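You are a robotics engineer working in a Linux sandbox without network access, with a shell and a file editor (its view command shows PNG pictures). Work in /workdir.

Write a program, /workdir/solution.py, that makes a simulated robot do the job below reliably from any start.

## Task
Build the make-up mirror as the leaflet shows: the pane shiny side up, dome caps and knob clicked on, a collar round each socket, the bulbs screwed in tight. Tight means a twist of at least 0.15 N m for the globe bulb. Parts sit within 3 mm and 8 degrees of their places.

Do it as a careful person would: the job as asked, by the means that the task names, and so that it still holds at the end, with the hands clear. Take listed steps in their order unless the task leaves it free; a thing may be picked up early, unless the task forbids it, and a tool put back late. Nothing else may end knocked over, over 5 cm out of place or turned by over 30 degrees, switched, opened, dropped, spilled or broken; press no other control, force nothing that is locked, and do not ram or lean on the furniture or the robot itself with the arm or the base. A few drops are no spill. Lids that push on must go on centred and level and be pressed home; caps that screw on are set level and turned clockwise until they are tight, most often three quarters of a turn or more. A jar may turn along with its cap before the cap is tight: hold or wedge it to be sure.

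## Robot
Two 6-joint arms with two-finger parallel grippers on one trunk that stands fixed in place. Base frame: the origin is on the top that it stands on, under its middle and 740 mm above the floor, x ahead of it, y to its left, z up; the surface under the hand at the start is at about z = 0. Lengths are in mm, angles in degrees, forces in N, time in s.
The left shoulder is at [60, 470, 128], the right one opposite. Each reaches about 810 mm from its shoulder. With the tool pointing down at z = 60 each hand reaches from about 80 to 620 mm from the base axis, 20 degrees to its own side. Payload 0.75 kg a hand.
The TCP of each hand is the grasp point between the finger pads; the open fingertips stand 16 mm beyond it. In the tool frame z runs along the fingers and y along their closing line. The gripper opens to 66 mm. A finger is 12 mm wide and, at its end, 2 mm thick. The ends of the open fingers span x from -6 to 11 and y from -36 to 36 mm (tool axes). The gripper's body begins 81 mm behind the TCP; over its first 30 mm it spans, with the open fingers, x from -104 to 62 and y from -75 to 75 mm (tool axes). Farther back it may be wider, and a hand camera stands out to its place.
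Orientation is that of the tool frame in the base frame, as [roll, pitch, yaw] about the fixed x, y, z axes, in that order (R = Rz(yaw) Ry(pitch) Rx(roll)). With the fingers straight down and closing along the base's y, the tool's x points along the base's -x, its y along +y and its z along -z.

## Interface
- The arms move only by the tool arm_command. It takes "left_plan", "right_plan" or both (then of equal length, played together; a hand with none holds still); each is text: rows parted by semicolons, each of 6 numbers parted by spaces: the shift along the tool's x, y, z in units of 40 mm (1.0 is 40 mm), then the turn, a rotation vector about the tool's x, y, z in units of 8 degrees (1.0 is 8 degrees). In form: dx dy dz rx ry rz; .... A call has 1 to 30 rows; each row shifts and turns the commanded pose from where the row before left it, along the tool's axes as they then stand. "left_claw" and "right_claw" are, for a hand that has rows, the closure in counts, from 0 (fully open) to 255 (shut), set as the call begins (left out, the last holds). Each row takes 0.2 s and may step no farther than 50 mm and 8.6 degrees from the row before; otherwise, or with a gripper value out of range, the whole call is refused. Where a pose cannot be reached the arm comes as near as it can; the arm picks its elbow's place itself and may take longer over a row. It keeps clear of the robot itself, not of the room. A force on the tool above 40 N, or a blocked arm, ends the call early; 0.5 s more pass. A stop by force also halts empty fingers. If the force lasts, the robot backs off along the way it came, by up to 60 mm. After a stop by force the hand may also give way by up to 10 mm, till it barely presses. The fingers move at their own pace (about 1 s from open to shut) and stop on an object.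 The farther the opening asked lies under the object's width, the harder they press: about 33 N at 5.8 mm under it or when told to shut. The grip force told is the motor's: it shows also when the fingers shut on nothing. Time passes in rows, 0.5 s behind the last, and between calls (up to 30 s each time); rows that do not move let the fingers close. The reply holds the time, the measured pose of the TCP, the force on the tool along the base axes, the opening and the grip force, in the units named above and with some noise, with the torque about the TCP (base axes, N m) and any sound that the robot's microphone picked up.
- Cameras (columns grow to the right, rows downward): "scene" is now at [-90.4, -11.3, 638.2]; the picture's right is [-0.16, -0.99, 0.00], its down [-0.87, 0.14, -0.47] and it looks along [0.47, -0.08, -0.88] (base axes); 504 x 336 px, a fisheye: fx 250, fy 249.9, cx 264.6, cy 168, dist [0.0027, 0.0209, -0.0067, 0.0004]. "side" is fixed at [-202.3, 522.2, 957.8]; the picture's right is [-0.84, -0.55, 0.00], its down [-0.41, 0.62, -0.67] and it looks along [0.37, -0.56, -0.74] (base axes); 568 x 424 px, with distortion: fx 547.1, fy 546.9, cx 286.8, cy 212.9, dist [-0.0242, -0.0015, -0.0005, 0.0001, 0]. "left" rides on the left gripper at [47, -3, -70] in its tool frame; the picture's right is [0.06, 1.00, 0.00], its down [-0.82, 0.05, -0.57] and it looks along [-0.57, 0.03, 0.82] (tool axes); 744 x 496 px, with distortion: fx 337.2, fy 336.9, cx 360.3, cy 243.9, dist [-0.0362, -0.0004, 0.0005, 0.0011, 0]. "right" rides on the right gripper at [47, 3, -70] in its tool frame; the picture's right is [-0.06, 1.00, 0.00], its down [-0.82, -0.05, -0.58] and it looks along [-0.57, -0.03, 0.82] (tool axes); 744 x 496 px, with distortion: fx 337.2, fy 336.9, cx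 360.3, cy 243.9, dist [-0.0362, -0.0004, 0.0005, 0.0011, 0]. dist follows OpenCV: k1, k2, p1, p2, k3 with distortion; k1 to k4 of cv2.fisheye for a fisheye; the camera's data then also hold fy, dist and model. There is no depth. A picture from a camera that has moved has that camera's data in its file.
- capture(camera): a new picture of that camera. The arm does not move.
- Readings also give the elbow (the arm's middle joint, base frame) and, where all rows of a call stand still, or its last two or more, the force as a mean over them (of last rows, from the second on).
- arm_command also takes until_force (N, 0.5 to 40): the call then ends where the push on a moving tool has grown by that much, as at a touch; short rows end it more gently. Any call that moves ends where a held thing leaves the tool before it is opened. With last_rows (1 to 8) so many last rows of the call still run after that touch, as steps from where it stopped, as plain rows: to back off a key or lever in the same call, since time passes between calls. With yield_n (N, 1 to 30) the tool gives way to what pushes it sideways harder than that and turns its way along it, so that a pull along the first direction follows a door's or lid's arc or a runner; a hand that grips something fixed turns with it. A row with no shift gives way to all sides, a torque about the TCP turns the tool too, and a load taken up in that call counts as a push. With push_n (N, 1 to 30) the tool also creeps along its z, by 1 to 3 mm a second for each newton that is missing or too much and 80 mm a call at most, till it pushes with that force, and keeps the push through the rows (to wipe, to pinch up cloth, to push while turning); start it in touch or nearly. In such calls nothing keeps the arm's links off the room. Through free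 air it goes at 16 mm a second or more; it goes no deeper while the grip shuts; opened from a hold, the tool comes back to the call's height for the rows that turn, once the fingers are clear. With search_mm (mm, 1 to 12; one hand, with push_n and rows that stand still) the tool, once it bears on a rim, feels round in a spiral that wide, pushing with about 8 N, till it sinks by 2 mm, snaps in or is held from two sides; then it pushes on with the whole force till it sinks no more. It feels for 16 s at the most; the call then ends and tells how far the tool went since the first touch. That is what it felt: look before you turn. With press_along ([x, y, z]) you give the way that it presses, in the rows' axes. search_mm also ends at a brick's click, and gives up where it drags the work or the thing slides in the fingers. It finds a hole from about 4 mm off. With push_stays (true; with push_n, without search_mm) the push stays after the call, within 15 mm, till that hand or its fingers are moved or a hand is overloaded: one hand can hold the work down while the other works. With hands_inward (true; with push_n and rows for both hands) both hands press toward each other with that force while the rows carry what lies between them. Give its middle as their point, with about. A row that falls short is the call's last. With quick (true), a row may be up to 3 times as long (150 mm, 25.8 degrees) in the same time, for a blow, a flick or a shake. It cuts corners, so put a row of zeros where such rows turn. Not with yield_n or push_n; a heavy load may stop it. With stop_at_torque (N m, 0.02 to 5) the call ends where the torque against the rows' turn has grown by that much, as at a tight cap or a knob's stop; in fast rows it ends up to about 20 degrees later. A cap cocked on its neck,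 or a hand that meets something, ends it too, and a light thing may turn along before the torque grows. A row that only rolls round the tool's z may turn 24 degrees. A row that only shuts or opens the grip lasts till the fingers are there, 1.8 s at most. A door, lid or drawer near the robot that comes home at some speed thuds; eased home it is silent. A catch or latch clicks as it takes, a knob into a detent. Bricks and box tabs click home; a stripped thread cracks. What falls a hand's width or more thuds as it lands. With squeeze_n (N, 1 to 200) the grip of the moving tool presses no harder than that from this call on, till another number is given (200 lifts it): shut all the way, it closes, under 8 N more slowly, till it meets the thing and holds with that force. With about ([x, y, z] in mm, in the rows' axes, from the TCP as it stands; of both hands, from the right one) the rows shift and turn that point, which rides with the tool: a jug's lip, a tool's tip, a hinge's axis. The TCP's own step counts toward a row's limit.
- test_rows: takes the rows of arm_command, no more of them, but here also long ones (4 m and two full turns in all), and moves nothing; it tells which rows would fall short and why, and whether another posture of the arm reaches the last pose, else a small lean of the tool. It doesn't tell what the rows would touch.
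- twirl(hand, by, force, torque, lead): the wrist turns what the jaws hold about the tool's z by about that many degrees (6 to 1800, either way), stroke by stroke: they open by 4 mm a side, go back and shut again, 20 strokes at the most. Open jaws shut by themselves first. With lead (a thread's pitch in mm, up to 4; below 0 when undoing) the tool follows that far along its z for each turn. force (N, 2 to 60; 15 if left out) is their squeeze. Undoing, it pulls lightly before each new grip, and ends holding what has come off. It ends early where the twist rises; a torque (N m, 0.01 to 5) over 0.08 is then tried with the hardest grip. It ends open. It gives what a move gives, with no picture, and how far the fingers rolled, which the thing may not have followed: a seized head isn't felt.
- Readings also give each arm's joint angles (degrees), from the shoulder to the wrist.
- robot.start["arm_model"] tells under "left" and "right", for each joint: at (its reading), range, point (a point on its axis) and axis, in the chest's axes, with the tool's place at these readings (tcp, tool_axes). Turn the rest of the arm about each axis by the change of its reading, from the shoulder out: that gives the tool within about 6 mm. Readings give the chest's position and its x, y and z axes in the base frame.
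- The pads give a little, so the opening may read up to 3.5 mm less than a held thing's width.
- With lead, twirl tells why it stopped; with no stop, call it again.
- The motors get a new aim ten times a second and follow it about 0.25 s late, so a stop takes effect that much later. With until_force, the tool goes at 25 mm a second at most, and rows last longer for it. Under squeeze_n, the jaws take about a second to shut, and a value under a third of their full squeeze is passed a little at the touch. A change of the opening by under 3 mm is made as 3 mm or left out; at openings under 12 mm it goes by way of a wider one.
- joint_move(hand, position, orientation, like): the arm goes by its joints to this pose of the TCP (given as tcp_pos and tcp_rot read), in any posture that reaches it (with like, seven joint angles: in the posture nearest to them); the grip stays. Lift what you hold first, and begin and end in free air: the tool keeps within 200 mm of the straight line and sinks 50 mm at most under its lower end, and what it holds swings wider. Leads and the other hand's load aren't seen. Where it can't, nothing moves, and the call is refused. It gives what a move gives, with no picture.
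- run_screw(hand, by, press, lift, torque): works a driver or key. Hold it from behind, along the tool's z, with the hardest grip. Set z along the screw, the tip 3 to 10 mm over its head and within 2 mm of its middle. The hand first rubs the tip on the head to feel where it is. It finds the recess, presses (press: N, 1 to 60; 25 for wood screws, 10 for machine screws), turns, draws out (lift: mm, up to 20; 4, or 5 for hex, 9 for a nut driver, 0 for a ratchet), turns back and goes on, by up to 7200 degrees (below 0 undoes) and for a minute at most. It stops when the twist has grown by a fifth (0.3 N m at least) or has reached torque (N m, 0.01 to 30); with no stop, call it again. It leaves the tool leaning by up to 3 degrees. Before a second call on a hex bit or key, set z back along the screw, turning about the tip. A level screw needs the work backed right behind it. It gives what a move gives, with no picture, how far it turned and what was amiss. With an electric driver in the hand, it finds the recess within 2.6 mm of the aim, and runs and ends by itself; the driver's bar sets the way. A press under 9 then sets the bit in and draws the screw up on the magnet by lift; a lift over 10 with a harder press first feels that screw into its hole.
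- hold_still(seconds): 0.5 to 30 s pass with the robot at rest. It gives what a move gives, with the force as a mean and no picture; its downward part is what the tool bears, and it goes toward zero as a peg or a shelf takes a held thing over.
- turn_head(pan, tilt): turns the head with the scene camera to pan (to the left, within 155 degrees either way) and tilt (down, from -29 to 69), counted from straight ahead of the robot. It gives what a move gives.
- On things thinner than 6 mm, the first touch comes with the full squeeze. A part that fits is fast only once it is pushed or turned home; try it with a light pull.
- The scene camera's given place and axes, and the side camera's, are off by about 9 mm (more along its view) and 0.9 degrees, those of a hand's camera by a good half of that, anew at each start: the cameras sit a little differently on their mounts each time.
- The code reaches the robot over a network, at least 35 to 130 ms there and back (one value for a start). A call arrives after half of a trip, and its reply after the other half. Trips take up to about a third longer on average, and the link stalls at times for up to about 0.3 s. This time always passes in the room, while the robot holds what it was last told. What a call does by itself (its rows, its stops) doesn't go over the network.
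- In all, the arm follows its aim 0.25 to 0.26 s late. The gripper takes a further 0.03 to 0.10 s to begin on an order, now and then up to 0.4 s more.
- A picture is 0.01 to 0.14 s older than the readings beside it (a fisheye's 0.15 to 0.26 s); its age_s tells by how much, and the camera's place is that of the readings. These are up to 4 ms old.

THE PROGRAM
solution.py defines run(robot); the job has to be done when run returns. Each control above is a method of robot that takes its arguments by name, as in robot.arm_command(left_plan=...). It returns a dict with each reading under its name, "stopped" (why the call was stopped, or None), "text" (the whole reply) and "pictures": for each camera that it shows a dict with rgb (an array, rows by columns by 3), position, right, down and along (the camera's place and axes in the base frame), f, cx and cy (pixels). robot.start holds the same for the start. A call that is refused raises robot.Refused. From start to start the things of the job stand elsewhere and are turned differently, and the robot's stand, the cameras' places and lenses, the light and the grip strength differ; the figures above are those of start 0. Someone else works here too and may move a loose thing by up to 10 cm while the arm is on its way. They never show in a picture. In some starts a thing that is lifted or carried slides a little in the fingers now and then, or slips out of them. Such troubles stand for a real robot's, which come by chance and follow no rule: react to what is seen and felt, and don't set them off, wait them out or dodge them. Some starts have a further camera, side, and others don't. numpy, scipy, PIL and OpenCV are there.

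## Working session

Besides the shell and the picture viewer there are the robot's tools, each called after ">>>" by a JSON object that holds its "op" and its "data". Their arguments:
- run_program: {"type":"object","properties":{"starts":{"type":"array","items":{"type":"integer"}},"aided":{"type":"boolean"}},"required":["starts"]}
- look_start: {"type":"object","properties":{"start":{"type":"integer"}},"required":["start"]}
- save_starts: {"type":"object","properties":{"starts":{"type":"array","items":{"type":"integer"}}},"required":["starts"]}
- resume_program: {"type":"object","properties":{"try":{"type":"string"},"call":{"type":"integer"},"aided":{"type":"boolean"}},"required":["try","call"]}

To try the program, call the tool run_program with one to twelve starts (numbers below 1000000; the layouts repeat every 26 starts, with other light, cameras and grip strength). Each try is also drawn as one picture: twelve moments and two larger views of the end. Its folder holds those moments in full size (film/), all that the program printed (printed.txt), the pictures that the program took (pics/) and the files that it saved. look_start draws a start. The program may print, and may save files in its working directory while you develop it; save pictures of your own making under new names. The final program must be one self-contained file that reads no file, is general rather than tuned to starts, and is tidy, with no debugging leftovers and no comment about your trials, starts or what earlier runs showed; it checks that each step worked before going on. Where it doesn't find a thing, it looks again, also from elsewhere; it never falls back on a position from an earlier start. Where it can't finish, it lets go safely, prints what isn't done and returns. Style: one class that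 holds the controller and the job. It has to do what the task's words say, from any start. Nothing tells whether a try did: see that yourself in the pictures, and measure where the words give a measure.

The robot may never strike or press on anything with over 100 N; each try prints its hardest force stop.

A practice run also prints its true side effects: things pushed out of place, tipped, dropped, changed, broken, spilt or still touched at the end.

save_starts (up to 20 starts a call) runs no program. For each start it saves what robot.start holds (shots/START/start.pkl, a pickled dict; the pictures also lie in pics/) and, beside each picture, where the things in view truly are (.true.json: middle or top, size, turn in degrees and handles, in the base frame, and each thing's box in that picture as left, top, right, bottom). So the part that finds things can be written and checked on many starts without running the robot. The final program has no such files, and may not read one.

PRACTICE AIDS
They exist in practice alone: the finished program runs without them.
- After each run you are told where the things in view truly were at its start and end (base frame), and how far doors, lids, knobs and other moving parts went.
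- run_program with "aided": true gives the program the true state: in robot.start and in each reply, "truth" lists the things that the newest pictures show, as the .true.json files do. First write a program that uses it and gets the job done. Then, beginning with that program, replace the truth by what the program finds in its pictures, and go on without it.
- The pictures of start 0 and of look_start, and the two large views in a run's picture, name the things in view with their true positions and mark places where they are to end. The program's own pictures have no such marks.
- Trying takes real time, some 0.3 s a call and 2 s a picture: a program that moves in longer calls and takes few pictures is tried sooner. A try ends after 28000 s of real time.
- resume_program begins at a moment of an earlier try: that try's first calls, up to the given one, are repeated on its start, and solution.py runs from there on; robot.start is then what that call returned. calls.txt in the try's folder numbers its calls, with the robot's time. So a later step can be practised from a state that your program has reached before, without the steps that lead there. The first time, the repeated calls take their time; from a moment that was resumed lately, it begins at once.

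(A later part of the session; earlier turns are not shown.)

View /workdir/runs/003_start0/film.png

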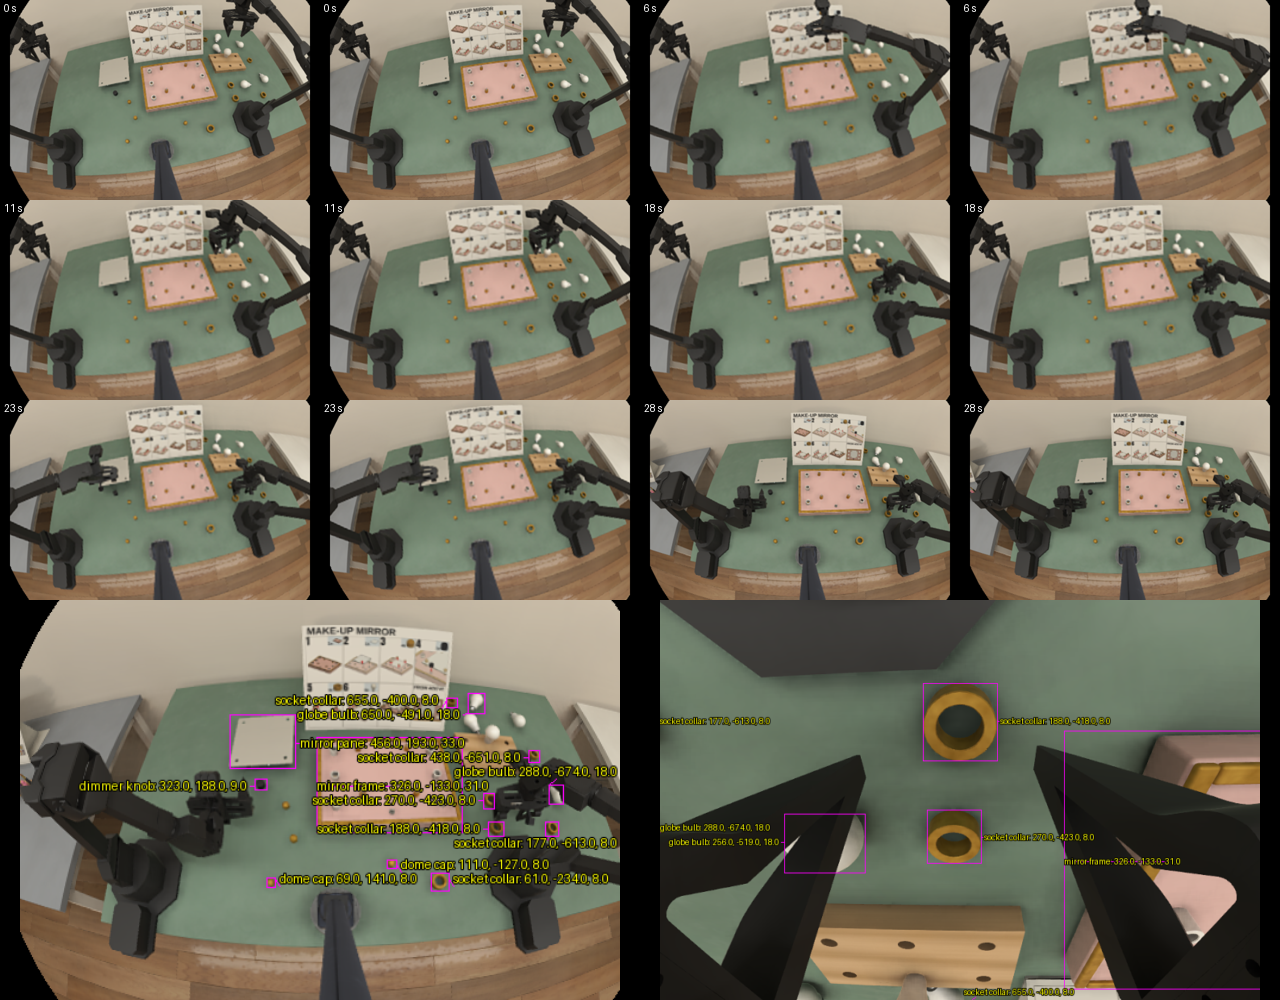

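```bash
cd /workdir; cat > tmp/mont.py <<'E'
import cv2,numpy as np,sys
def mont(files,out='/workdir/tmp/a.png',cols=2,scale=1,flip=False,crop=None):
    ims=[]
    for f in files:
        im=cv2.imread(f) if isinstance(f,str) else f
        if crop: im=im[crop[1]:crop[3],crop[0]:crop[2]]
        if flip: im=im[::-1,::-1]
        im=cv2.resize(im,None,fx=scale,fy=scale,interpolation=cv2.INTER_CUBIC if scale>1 else cv2.INTER_AREA)
        if isinstance(f,str): cv2.putText(im,f.split('/')[-1][:-4],(4,16),0,0.5,(0,255,255),1)
        ims.append(im)
    h=max(i.shape[0] for i in ims); w=max(i.shape[1] for i in ims)
    ims=[cv2.copyMakeBorder(i,0,h-i.shape[0],0,w-i.shape[1],0) for i in ims]
    while len(ims)%cols: ims.append(ims[0]*0)
    cv2.imwrite(out,np.vstack([np.hstack(ims[i:i+cols]) for i in range(0,len(ims),cols)]))
E
cd tmp; python3 -c "
from mont import *
P='/workdir/runs/003_start0/pics/'
mont([P+f+'.png' for f in ['009_right','011_right','018_right','020_right']],flip=True)
mont([P+f+'.png' for f in ['022_right','027_left','031_left','034_left']],out='b.png',flip=True)
"
```

```text
(no output)
```

View /workdir/tmp/a.png

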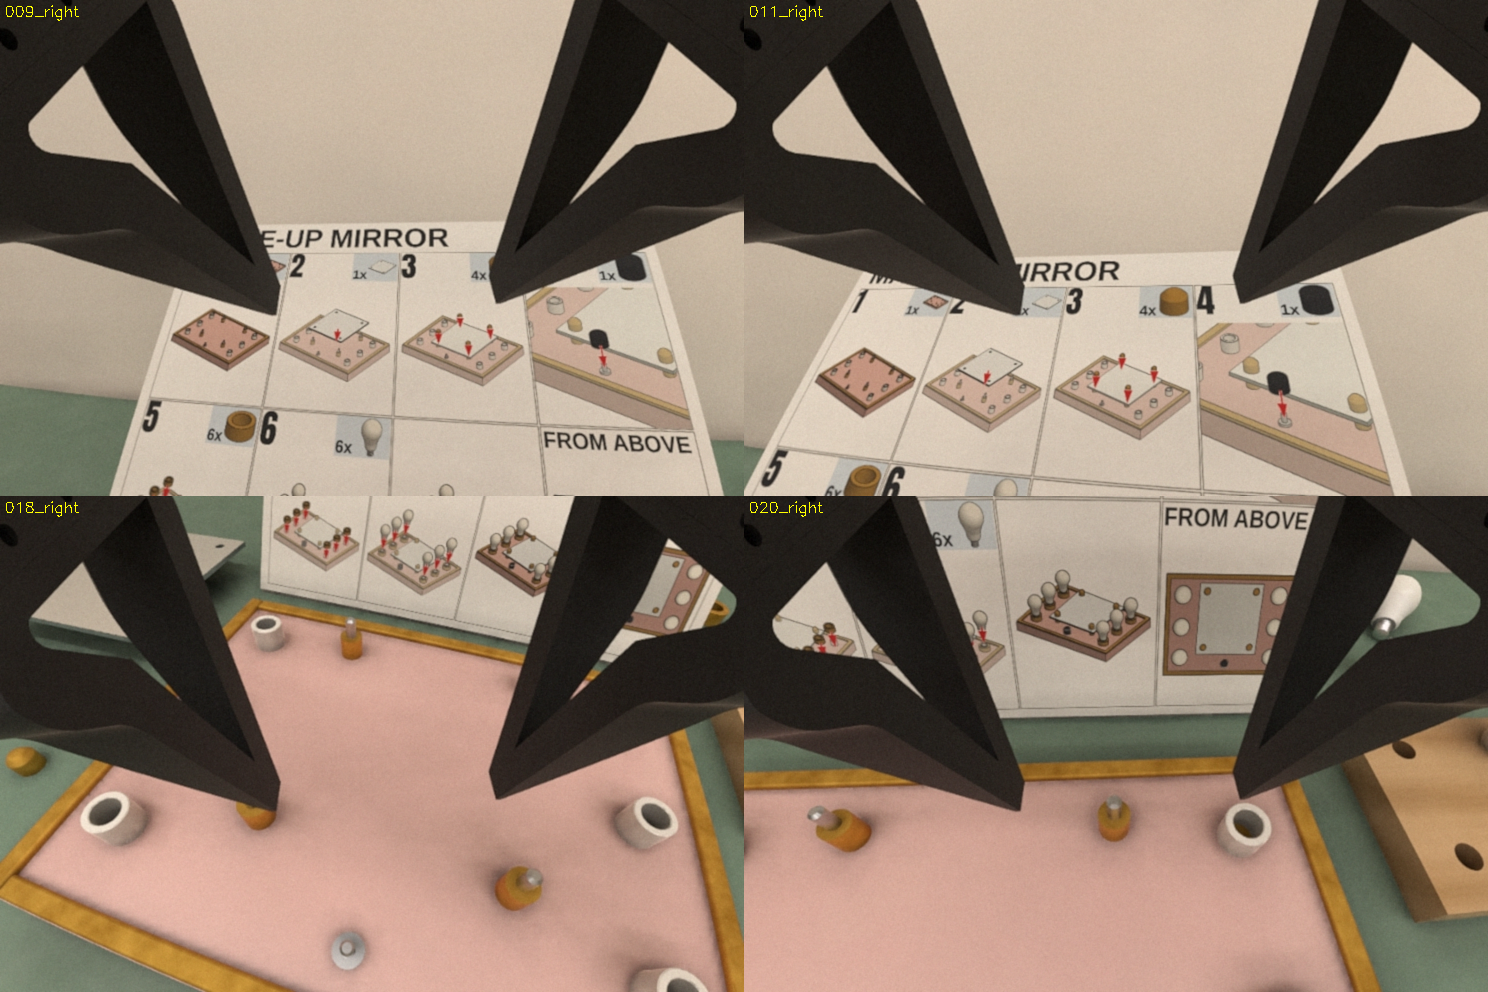

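View /workdir/tmp/b.png

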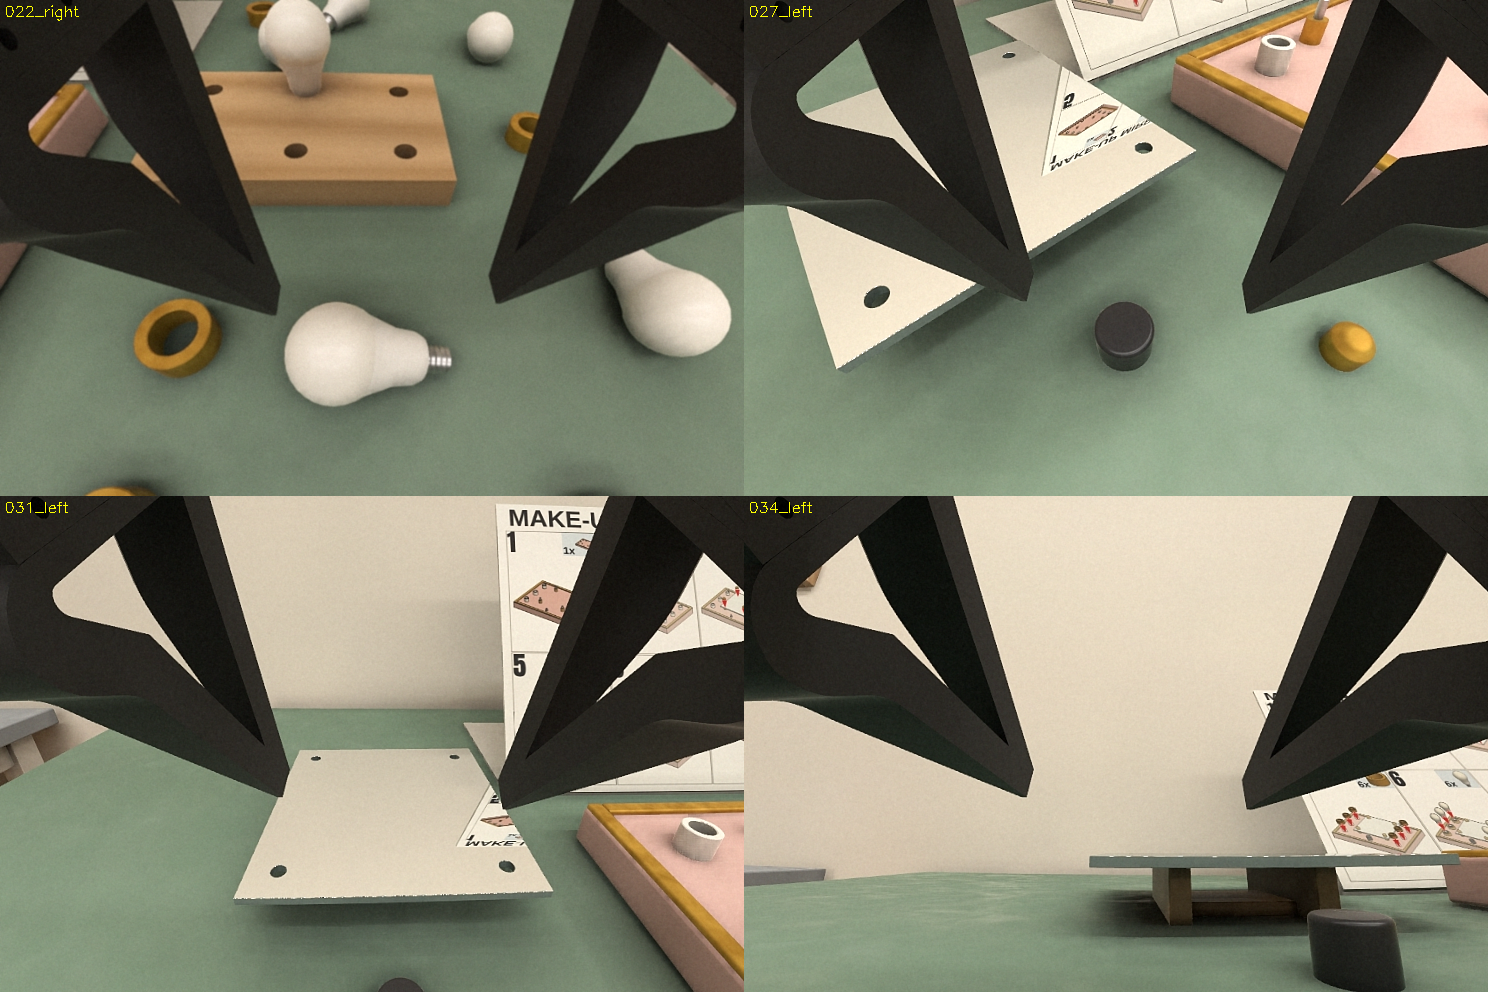

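```bash
cd /workdir; mkdir -p dev; cat > dev/rec.py <<'E'
import pickle, numpy as np
from scipy.spatial.transform import Rotation as Rot
def pose(az,tilt,roll=0):
    R=Rot.from_euler('z',az,degrees=True)*Rot.from_euler('y',-tilt,degrees=True)*Rot.from_matrix(np.diag([-1.,1,-1]))*Rot.from_euler('z',roll,degrees=True)
    return [float(v) for v in R.as_euler('xyz',degrees=True)]
class Rec:
    """records every call"""
    def __init__(s,robot):
        s.r=robot; s.start=robot.start; s.Refused=robot.Refused; s.log=[('start',{},robot.start)]
    def __getattr__(s,n):
        f=getattr(s.r,n)
        def g(**k):
            r=f(**k); s.log.append((n,k,r)); return r
        return g
    def save(s,name='log.pkl'):
        pickle.dump(s.log,open(name,'wb'))
E
cat > solution.py <<'E'
import sys; sys.path.insert(0,'/workdir/dev')
from rec import *
def run(robot):
    R=Rec(robot)
    rng=np.random.default_rng(0)
    F=[t for t in robot.start['truth'] if t['name']=='mirror frame'][0]['centre']
    def go(h,p,o,cap=True):
        try: R.joint_move(hand=h,position=[float(v) for v in p],orientation=o)
        except robot.Refused as e: print('refused',h,p,o,e); return False
        R.hold_still(seconds=0.5)
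        if cap: R.capture(camera=h)
        return True
    park={'left':[300,470,280],'right':[300,-470,280]}
    for h in park: go(h,park[h],pose(0,0),False)
    for h,sg in(('left',1),('right',-1)):
        n=0
        for it in range(200):
            tgt=np.array([F[0]+rng.uniform(-60,40),F[1]+sg*rng.uniform(0,110),30])
            az=np.degrees(np.arctan2(tgt[1]-sg*470,tgt[0]-60))
            o=pose(az+rng.uniform(-30,30),rng.uniform(-20,25),rng.choice([0,0,90,-90,150,-150])+rng.uniform(-20,20))
            M=Rot.from_euler('xyz',o,degrees=True).as_matrix()
            d=M@np.array([-0.35,0,0.93]); 
            cam=tgt-d*rng.uniform(190,300); p=cam-M@np.array([47,0,-70])
            w=p-M[:,2]*200
            if p[2]<130 or np.linalg.norm(w-[60,sg*470,128])>590 or p[0]>440: continue
            n+=go(h,p,o)
            if n>=24: break
        go(h,park[h],pose(0,0),False)
    # the right camera looks at the left gripper
    go('left',[330,100,250],pose(-90,90,0),False)
    for claw in (0,128,255):
        R.arm_command(left_plan=';'.join(['0 0 0 0 0 0']*6),left_claw=claw); R.capture(camera='left')
        go('right',[330,-130,200],pose(90,55,0))
    for roll in (90,):
      go('left',[330,100,250],pose(-30,90,roll),False)
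      for claw in (0,128,255):
        R.arm_command(left_plan=';'.join(['0 0 0 0 0 0']*6),left_claw=claw); R.capture(camera='left')
        go('right',[220,-40,200],pose(60,55,0))
    R.save()
E
```

```text
(no output)
```

>>> {"op": "run_program", "data": {"starts": [6,7,17], "aided": true}}

```text
start 6: the program ran to its end; ended at 211 s after 186 calls; force stops 0; side effects: none; picture: runs/004_start6/film.png
truly, at the start (base frame, mm): mirror frame middle [345.0, 50.0, 31.0], turned -90.0 degrees; mirror pane middle [415.0, 349.0, 33.0], turned -74.0 degrees; socket collar middle [86.0, -333.0, 8.0], turned -109.0 degrees; socket collar middle [256.0, -173.0, 8.0], turned -25.0 degrees; socket collar middle [159.0, -312.0, 8.0], turned -91.0 degrees; socket collar middle [82.0, -105.0, 8.0], turned 63.0 degrees; socket collar middle [220.0, -270.0, 8.0], turned 169.0 degrees; socket collar middle [268.0, -442.0, 8.0], turned -78.0 degrees; dome cap middle [124.0, 303.0, 8.0], turned 8.0 degrees; dome cap middle [358.0, 253.0, 8.0], turned -151.0 degrees; dome cap middle [530.0, 171.0, 8.0], turned -19.0 degrees; dome cap middle [330.0, 486.0, 8.0], turned -158.0 degrees; dimmer knob middle [507.0, 251.0, 9.0], turned -17.0 degrees; globe bulb middle [321.0, -215.0, 18.0], turned -114.0 degrees; globe bulb middle [625.0, -304.0, 18.0], turned 107.0 degrees; globe bulb middle [96.0, -238.0, 18.0], turned -73.0 degrees
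truly, at the end (base frame, mm): mirror frame middle [345.0, 50.0, 31.0], turned -90.0 degrees; mirror pane middle [415.0, 349.0, 33.0], turned -74.0 degrees; socket collar middle [86.0, -333.0, 8.0], turned -109.0 degrees; socket collar middle [256.0, -173.0, 8.0], turned -25.0 degrees; socket collar middle [159.0, -312.0, 8.0], turned -91.0 degrees; socket collar middle [82.0, -105.0, 8.0], turned 63.0 degrees; socket collar middle [220.0, -270.0, 8.0], turned 169.0 degrees; socket collar middle [268.0, -442.0, 8.0], turned -78.0 degrees; dome cap middle [124.0, 303.0, 8.0], turned 8.0 degrees; dome cap middle [530.0, 171.0, 8.0], turned -19.0 degrees; dome cap middle [330.0, 486.0, 8.0], turned -158.0 degrees; dimmer knob middle [507.0, 251.0, 9.0], turned -17.0 degrees; globe bulb middle [321.0, -215.0, 18.0], turned -114.0 degrees; globe bulb middle [625.0, -304.0, 18.0], turned 107.0 degrees; globe bulb middle [96.0, -238.0, 18.0], turned -73.0 degrees; globe bulb middle [503.0, -473.0, 18.0], turned -136.0 degrees

start 7: the program ran to its end; ended at 209 s after 186 calls; force stops 0; side effects: none; picture: runs/004_start7/film.png
truly, at the start (base frame, mm): mirror frame middle [345.0, 50.0, 31.0], turned -90.0 degrees; mirror pane middle [471.0, 371.0, 33.0], turned -87.0 degrees; socket collar middle [290.0, -328.0, 8.0], turned -82.0 degrees; socket collar middle [153.0, -44.0, 8.0], turned -93.0 degrees; socket collar middle [350.0, -433.0, 8.0], turned 33.0 degrees; socket collar middle [222.0, -444.0, 8.0], turned -8.0 degrees; socket collar middle [208.0, -180.0, 8.0], turned -171.0 degrees; socket collar middle [26.0, -144.0, 8.0], turned 61.0 degrees; dome cap middle [94.0, 35.0, 8.0], turned -54.0 degrees; dome cap middle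 [150.0, 144.0, 8.0], turned 27.0 degrees; dome cap middle [228.0, 418.0, 8.0], turned -33.0 degrees; dome cap middle [282.0, 534.0, 8.0], turned -53.0 degrees; dimmer knob middle [354.0, 505.0, 9.0], turned 30.0 degrees; globe bulb middle [523.0, -221.0, 18.0], turned 85.0 degrees; globe bulb middle [393.0, -270.0, 48.0], turned -90.0 degrees; globe bulb middle [615.0, -262.0, 18.0], turned -171.0 degrees
truly, at the end (base frame, mm): mirror frame middle [345.0, 50.0, 31.0], turned -90.0 degrees; mirror pane middle [471.0, 371.0, 33.0], turned -87.0 degrees; socket collar middle [290.0, -328.0, 8.0], turned -82.0 degrees; socket collar middle [153.0, -44.0, 8.0], turned -93.0 degrees; socket collar middle [350.0, -433.0, 8.0], turned 33.0 degrees; socket collar middle [222.0, -444.0, 8.0], turned -8.0 degrees; socket collar middle [208.0, -180.0, 8.0], turned -171.0 degrees; socket collar middle [26.0, -144.0, 8.0], turned 61.0 degrees; dome cap middle [94.0, 35.0, 8.0], turned -54.0 degrees; dome cap middle [150.0, 144.0, 8.0], turned 27.0 degrees; dome cap middle [228.0, 418.0, 8.0], turned -33.0 degrees; dome cap middle [282.0, 534.0, 8.0], turned -53.0 degrees; dimmer knob middle [354.0, 505.0, 9.0], turned 30.0 degrees; globe bulb middle [523.0, -221.0, 18.0], turned 85.0 degrees; globe bulb middle [393.0, -270.0, 48.0], turned -90.0 degrees; globe bulb middle [615.0, -262.0, 18.0], turned -171.0 degrees

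start 17: the program ran to its end; ended at 208 s after 186 calls; force stops 0; side effects: none; picture: runs/004_start17/film.png
truly, at the start (base frame, mm): mirror frame middle [338.0, 16.0, 31.0], turned -90.0 degrees; mirror pane middle [383.0, 312.0, 33.0], turned -91.0 degrees; socket collar middle [429.0, -504.0, 8.0], turned -123.0 degrees; socket collar middle [238.0, -347.0, 8.0], turned -74.0 degrees; socket collar middle [201.0, -444.0, 8.0], turned 105.0 degrees; socket collar middle [156.0, -284.0, 8.0], turned -143.0 degrees; socket collar middle [126.0, -201.0, 8.0], turned 23.0 degrees; socket collar middle [264.0, -268.0, 8.0], turned 159.0 degrees; dome cap middle [131.0, 269.0, 8.0], turned 37.0 degrees; dome cap middle [259.0, 370.0, 8.0], turned 57.0 degrees; dome cap middle [126.0, 7.0, 8.0], turned -104.0 degrees; dome cap middle [159.0, 132.0, 8.0], turned 144.0 degrees; dimmer knob middle [187.0, 460.0, 9.0], turned 24.0 degrees; globe bulb middle [552.0, -346.0, 18.0], turned 163.0 degrees; globe bulb middle [393.0, -320.0, 48.0], turned -90.0 degrees; globe bulb middle [303.0, -497.0, 18.0], turned -50.0 degrees
truly, at the end (base frame, mm): mirror frame middle [338.0, 16.0, 31.0], turned -90.0 degrees; mirror pane middle [383.0, 312.0, 33.0], turned -91.0 degrees; socket collar middle [429.0, -504.0, 8.0], turned -123.0 degrees; socket collar middle [238.0, -347.0, 8.0], turned -74.0 degrees; socket collar middle [201.0, -444.0, 8.0], turned 105.0 degrees; socket collar middle [156.0, -284.0, 8.0], turned -143.0 degrees; socket collar middle [126.0, -201.0, 8.0], turned 23.0 degrees; socket collar middle [264.0, -268.0, 8.0], turned 159.0 degrees; dome cap middle [131.0, 269.0, 8.0], turned 37.0 degrees; dome cap middle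 [259.0, 370.0, 8.0], turned 57.0 degrees; dome cap middle [126.0, 7.0, 8.0], turned -104.0 degrees; dome cap middle [159.0, 132.0, 8.0], turned 144.0 degrees; dimmer knob middle [187.0, 460.0, 9.0], turned 24.0 degrees; globe bulb middle [552.0, -346.0, 18.0], turned 163.0 degrees; globe bulb middle [393.0, -320.0, 48.0], turned -90.0 degrees; globe bulb middle [303.0, -497.0, 18.0], turned -50.0 degrees
```

```bash
cd /workdir; ls -la --time-style=full-iso runs/*/ | grep -v '^d' | cut -c24-; cat runs/004*/printed.txt | head
```

```text
t    591 1970-01-01 00:00:00.000000000 +0000 calls.txt
t 969998 1970-01-01 00:00:00.000000000 +0000 film.png
t  10780 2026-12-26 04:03:01.719073904 +0000 printed.txt
t   2118 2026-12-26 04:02:30.034163403 +0000 solution.py



t     3899 1970-01-01 00:00:00.000000000 +0000 calls.txt
t  1406804 1970-01-01 00:00:00.000000000 +0000 film.png
t 70576566 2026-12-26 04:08:24.505119540 +0000 log.pkl
t      205 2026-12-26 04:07:50.157118284 +0000 printed.txt
t     1869 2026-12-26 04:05:05.879690744 +0000 solution.py



t     3899 1970-01-01 00:00:00.000000000 +0000 calls.txt
t  1325062 1970-01-01 00:00:00.000000000 +0000 film.png
t 70576566 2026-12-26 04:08:25.857119589 +0000 log.pkl
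t      205 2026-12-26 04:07:51.859178031 +0000 printed.txt
t     1869 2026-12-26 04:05:06.402267353 +0000 solution.py



t     3899 1970-01-01 00:00:00.000000000 +0000 calls.txt
t  1243858 1970-01-01 00:00:00.000000000 +0000 film.png
t 70576393 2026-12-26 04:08:16.901119262 +0000 log.pkl
t      205 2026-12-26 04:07:43.089118026 +0000 printed.txt
t     1869 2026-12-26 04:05:03.925184150 +0000 solution.py
```

```bash
cd /workdir/tmp; ls ../runs/004_start6/pics/*.png | tail -12; python3 -c "
from mont import *
import glob
F=sorted(glob.glob('/workdir/runs/004_start6/pics/*.png'))[-12:]
mont([F[1],F[5],F[7],F[11],F[2],F[4]],flip=True)
"; df -h /workdir | tail -1
```

```text
../runs/004_start6/pics/182_left.png
../runs/004_start6/pics/185_right.png
../runs/004_start6/pics/187_left.png
../runs/004_start6/pics/191_right.png
../runs/004_start6/pics/193_left.png
../runs/004_start6/pics/196_right.png
../runs/004_start6/pics/201_left.png
../runs/004_start6/pics/204_right.png
../runs/004_start6/pics/206_left.png
../runs/004_start6/pics/209_right.png
../runs/004_start6/pics/211_left.png
../runs/004_start6/pics/215_right.png
/dev/vda        252G  1.8G   80G   3% /
```

View /workdir/tmp/a.png

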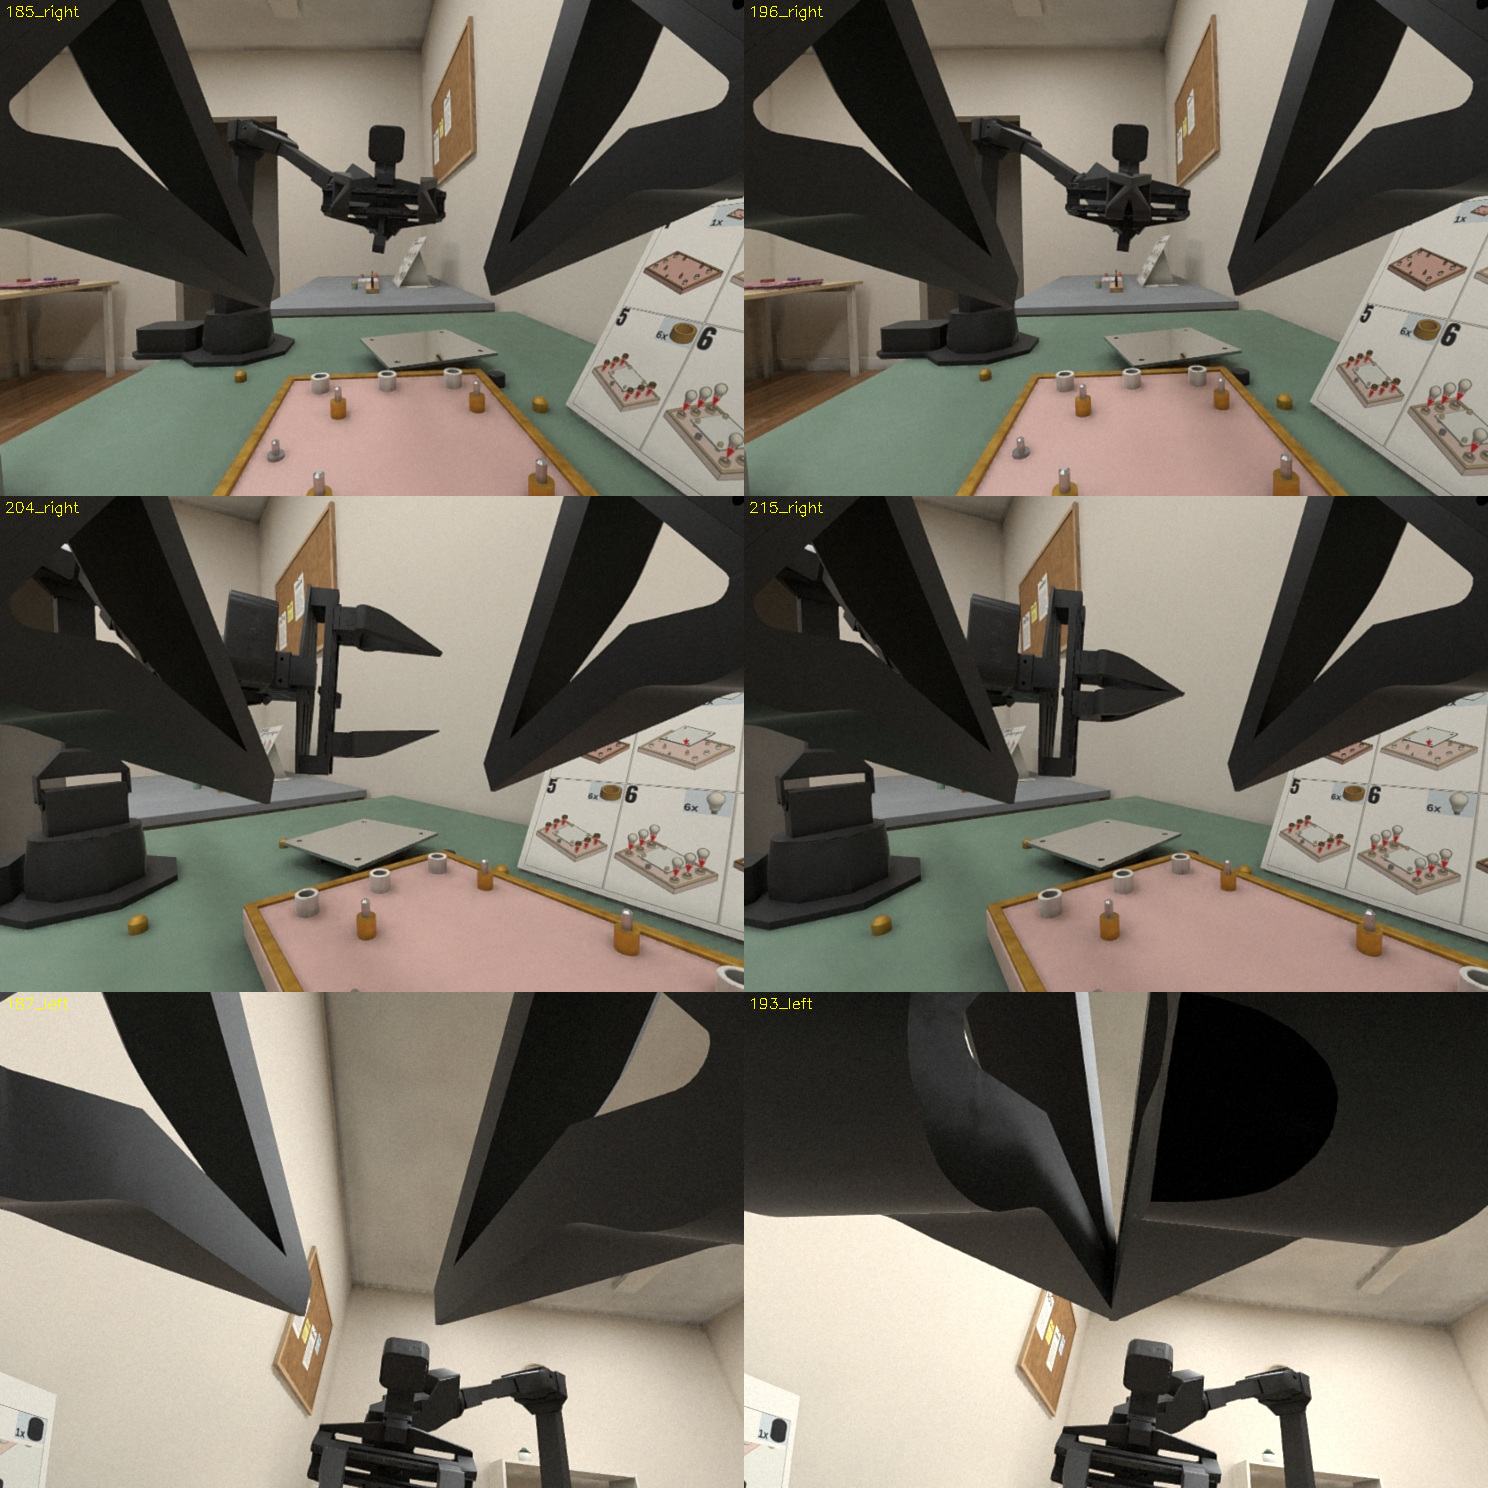

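```bash
cd /workdir/tmp; python3 -c "
from mont import *
P='/workdir/runs/003_start0/pics/'
def c(f,x,y,w=62,h=62): return cv2.imread(f)[::-1,::-1][y-h:y+h,x-w:x+w]
Q='/workdir/runs/004_start6/pics/'
mont([c(P+'018_right.png',112,322),c(P+'018_right.png',518,388),c(P+'018_right.png',348,434),c(P+'020_right.png',500,330),c(Q+'204_right.png',625,434),c(Q+'185_right.png',295,434),c(P+'027_left.png',380,335),c(P+'027_left.png',602,345),c(P+'022_right.png',410,355),c(P+'022_right.png',178,338),c(P+'027_left.png',125,310),c(Q+'204_right.png',138,428)],cols=4,scale=2.8)
"
```

```text
(no output)
```

View /workdir/tmp/a.png

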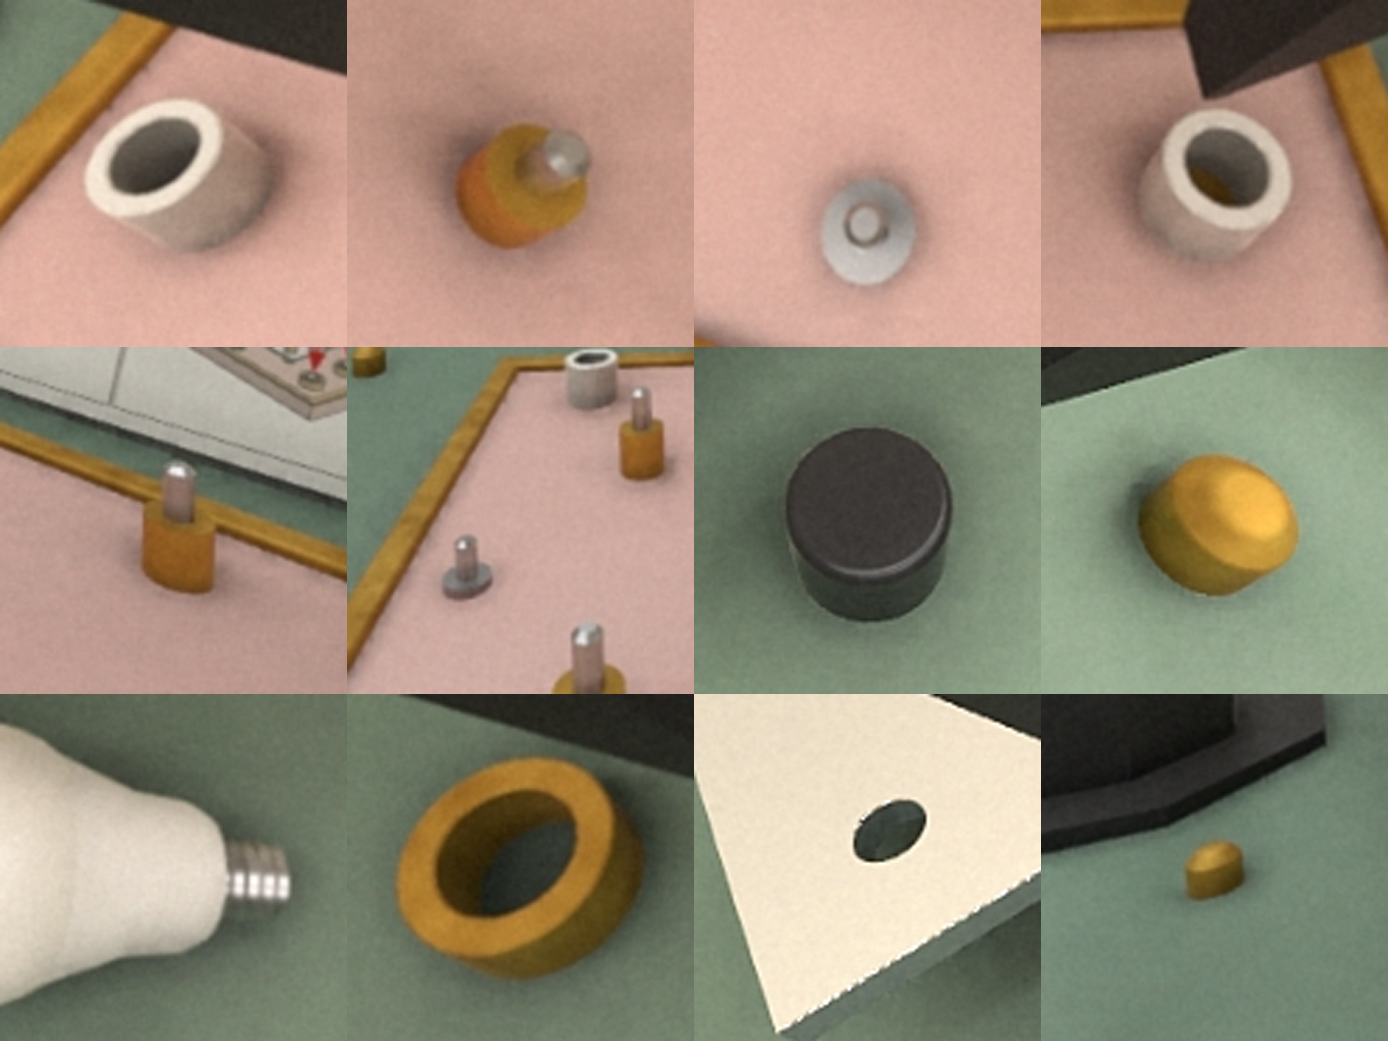

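```bash
cd /workdir/dev; cat > vis.py <<'E'
import numpy as np, cv2, pickle
from types import SimpleNamespace as NS
from scipy.spatial.transform import Rotation as Rot
def rv(v): return Rot.from_rotvec(v).as_matrix()
def T(R=np.eye(3),p=(0,0,0)):
    M=np.eye(4); M[:3,:3]=R; M[:3,3]=p; return M
def inv(M): return T(M[:3,:3].T,-M[:3,:3].T@M[:3,3])
def app(M,P): return np.asarray(P)@M[:3,:3].T+M[:3,3]
def Rz(d): return rv([0,0,np.radians(d)])
def tcp(r,h): return T(Rot.from_euler('xyz',r[h+'_tcp_rot'],degrees=True).as_matrix(),r[h+'_tcp_pos'])
def view(p):
    R=np.array([p['right'],p['down'],p['along']]).T; u,s,vt=np.linalg.svd(R)
    return NS(rgb=p['rgb'],pose=T(u@vt,p['position']),f=np.array([p['f'],p['fy']]),c=np.array([p['cx'],p['cy']]),dist=np.array(p['dist'],float),fish=p['model']=='fisheye')
def pix(v,Q):
    Q=np.asarray(Q,float); k=v.dist
    if v.fish:
        r=np.hypot(Q[...,0],Q[...,1])+1e-9; t=np.arctan2(r,Q[...,2]); t2=t*t
        xy=Q[...,:2]*(t*(1+t2*(k[0]+t2*(k[1]+t2*(k[2]+t2*k[3]))))/r)[...,None]
    else:
        z=np.maximum(Q[...,2],1e-3); x=Q[...,0]/z; y=Q[...,1]/z; r2=np.minimum(x*x+y*y,4); g=1+r2*(k[0]+r2*(k[1]+r2*k[4]))
        xy=np.stack([x*g+2*k[2]*x*y+k[3]*(r2+2*x*x),y*g+k[2]*(r2+2*y*y)+2*k[3]*x*y],-1)
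    return xy*v.f+v.c
def proj(v,P,pose=None): return pix(v,app(inv(v.pose if pose is None else pose),P))
def rays(v,uv):
    uv=np.asarray(uv,float).reshape(-1,1,2); K=np.array([[v.f[0],0,v.c[0]],[0,v.f[1],v.c[1]],[0,0,1]])
    xy=(cv2.fisheye.undistortPoints(uv,K,v.dist) if v.fish else cv2.undistortPoints(uv,K,v.dist)).reshape(-1,2)
    d=np.c_[xy,np.ones(len(xy))]; return d/np.linalg.norm(d,axis=1,keepdims=True)
def onplane(v,uv,z,pose=None):
    M=v.pose if pose is None else pose; d=rays(v,uv)@M[:3,:3].T
    return M[:3,3]+d*((z-M[2,3])/d[:,2])[:,None]
def load(run):
    log=pickle.load(open(f'/workdir/runs/{run}/log.pkl','rb')); out=[]; last=log[0][2]
    for n,k,r in log[1:]:
        if 'left_tcp_pos' in r: last=r
        if n=='capture':
            v=view(r['pictures'][k['camera']]); v.cam=k['camera']; v.read=last; out.append(v)
    return log,out
E
cat > a1.py <<'E'
from vis import *
import sys; sys.path.insert(0,'../tmp'); from mont import mont
def sockets(v):
    im=cv2.GaussianBlur(v.rgb.astype(np.float32),(0,0),0.8)
    lum=im.mean(2); sat=(im.max(2)-im.min(2))/(im.max(2)+1)
    m=((sat<0.17)&(lum>150)).astype(np.uint8)
    cs,h=cv2.findContours(m,cv2.RETR_CCOMP,cv2.CHAIN_APPROX_NONE); out=[]
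    for c,hh in zip(cs,h[0] if h is not None else []):
        if hh[3]>=0 and len(c)>25:
            e=cv2.fitEllipse(c); a=cv2.contourArea(c)
            if abs(a/(np.pi/4*e[1][0]*e[1][1])-1)<0.04 and 12<max(e[1])<60: out.append(e)
    return out
if __name__=='__main__':
  log,V=load('004_start6'); P=[]
  for v in V[:48]:
    for e in sockets(v): P.append(onplane(v,e[0],48)[0])
  P=np.array(P); im=np.zeros((500,500,3),np.uint8)
  for p in P: cv2.circle(im,(int(300-p[1]),int(600-p[0])),2,(255,255,255),-1)
  for y in (-90,190):
    for x in (260,345,430):
        s=np.hypot(P[:,0]-x,P[:,1]-y)<42; print(x,y,s.sum(),P[s].mean(0),P[s].std(0))
  mont([v.rgb[...,::-1] for v in V[0:48:4]],cols=4,scale=0.5)
  for v in V[:3]+V[30:33]: print(np.round(inv(tcp(v.read,v.cam))@v.pose,3)[:3].ravel())
E
python3 a1.py
```

```text
260 -90 27 [266.42013292 -89.53998208  48.        ] [5.39706155e+00 6.01784542e+00 7.73540952e-15]
345 -90 27 [345.84307963 -96.78839709  48.        ] [4.13834679e+00 9.59960064e+00 5.46976053e-15]
430 -90 21 [426.32961447 -99.27472401  48.        ] [4.01786373e+00 1.33527061e+01 6.20212547e-15]
260 190 24 [275.89070712 167.23566787  48.        ] [5.28929122e+00 8.96885688e+00 1.00485917e-14]
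345 190 26 [355.79870139 163.48013739  48.        ] [5.01414755e+00 7.19069237e+00 9.65437466e-15]
430 190 14 [442.44635856 159.82677174  48.        ] [8.36032656e+00 4.92125371e+00 1.31566949e-14]
[ 6.0000e-02 -8.1700e-01 -5.7300e-01  4.7985e+01  9.9800e-01  4.9000e-02
  3.4000e-02 -3.7270e+00  1.0000e-03 -5.7400e-01  8.1900e-01 -6.9664e+01]
[ 5.9000e-02 -8.1700e-01 -5.7300e-01  4.8027e+01  9.9800e-01  4.8000e-02
  3.5000e-02 -2.4260e+00 -1.0000e-03 -5.7400e-01  8.1900e-01 -6.9725e+01]
[ 5.9000e-02 -8.1600e-01 -5.7500e-01  4.6447e+01  9.9800e-01  4.8000e-02
  3.4000e-02 -2.2660e+00 -0.0000e+00 -5.7600e-01  8.1800e-01 -6.9512e+01]
[-6.0000e-02 -8.1700e-01 -5.7400e-01  4.7746e+01  9.9800e-01 -5.0000e-02
 -3.4000e-02  2.0900e+00 -1.0000e-03 -5.7500e-01  8.1800e-01 -6.9597e+01]
[-6.0000e-02 -8.1800e-01 -5.7300e-01  4.6846e+01  9.9800e-01 -5.0000e-02
 -3.4000e-02  2.0840e+00 -1.0000e-03 -5.7400e-01  8.1900e-01 -6.9938e+01]
[-6.1000e-02 -8.1700e-01 -5.7400e-01  4.7989e+01  9.9800e-01 -5.0000e-02
 -3.4000e-02  2.8780e+00 -1.0000e-03 -5.7500e-01  8.1800e-01 -7.0156e+01]
```

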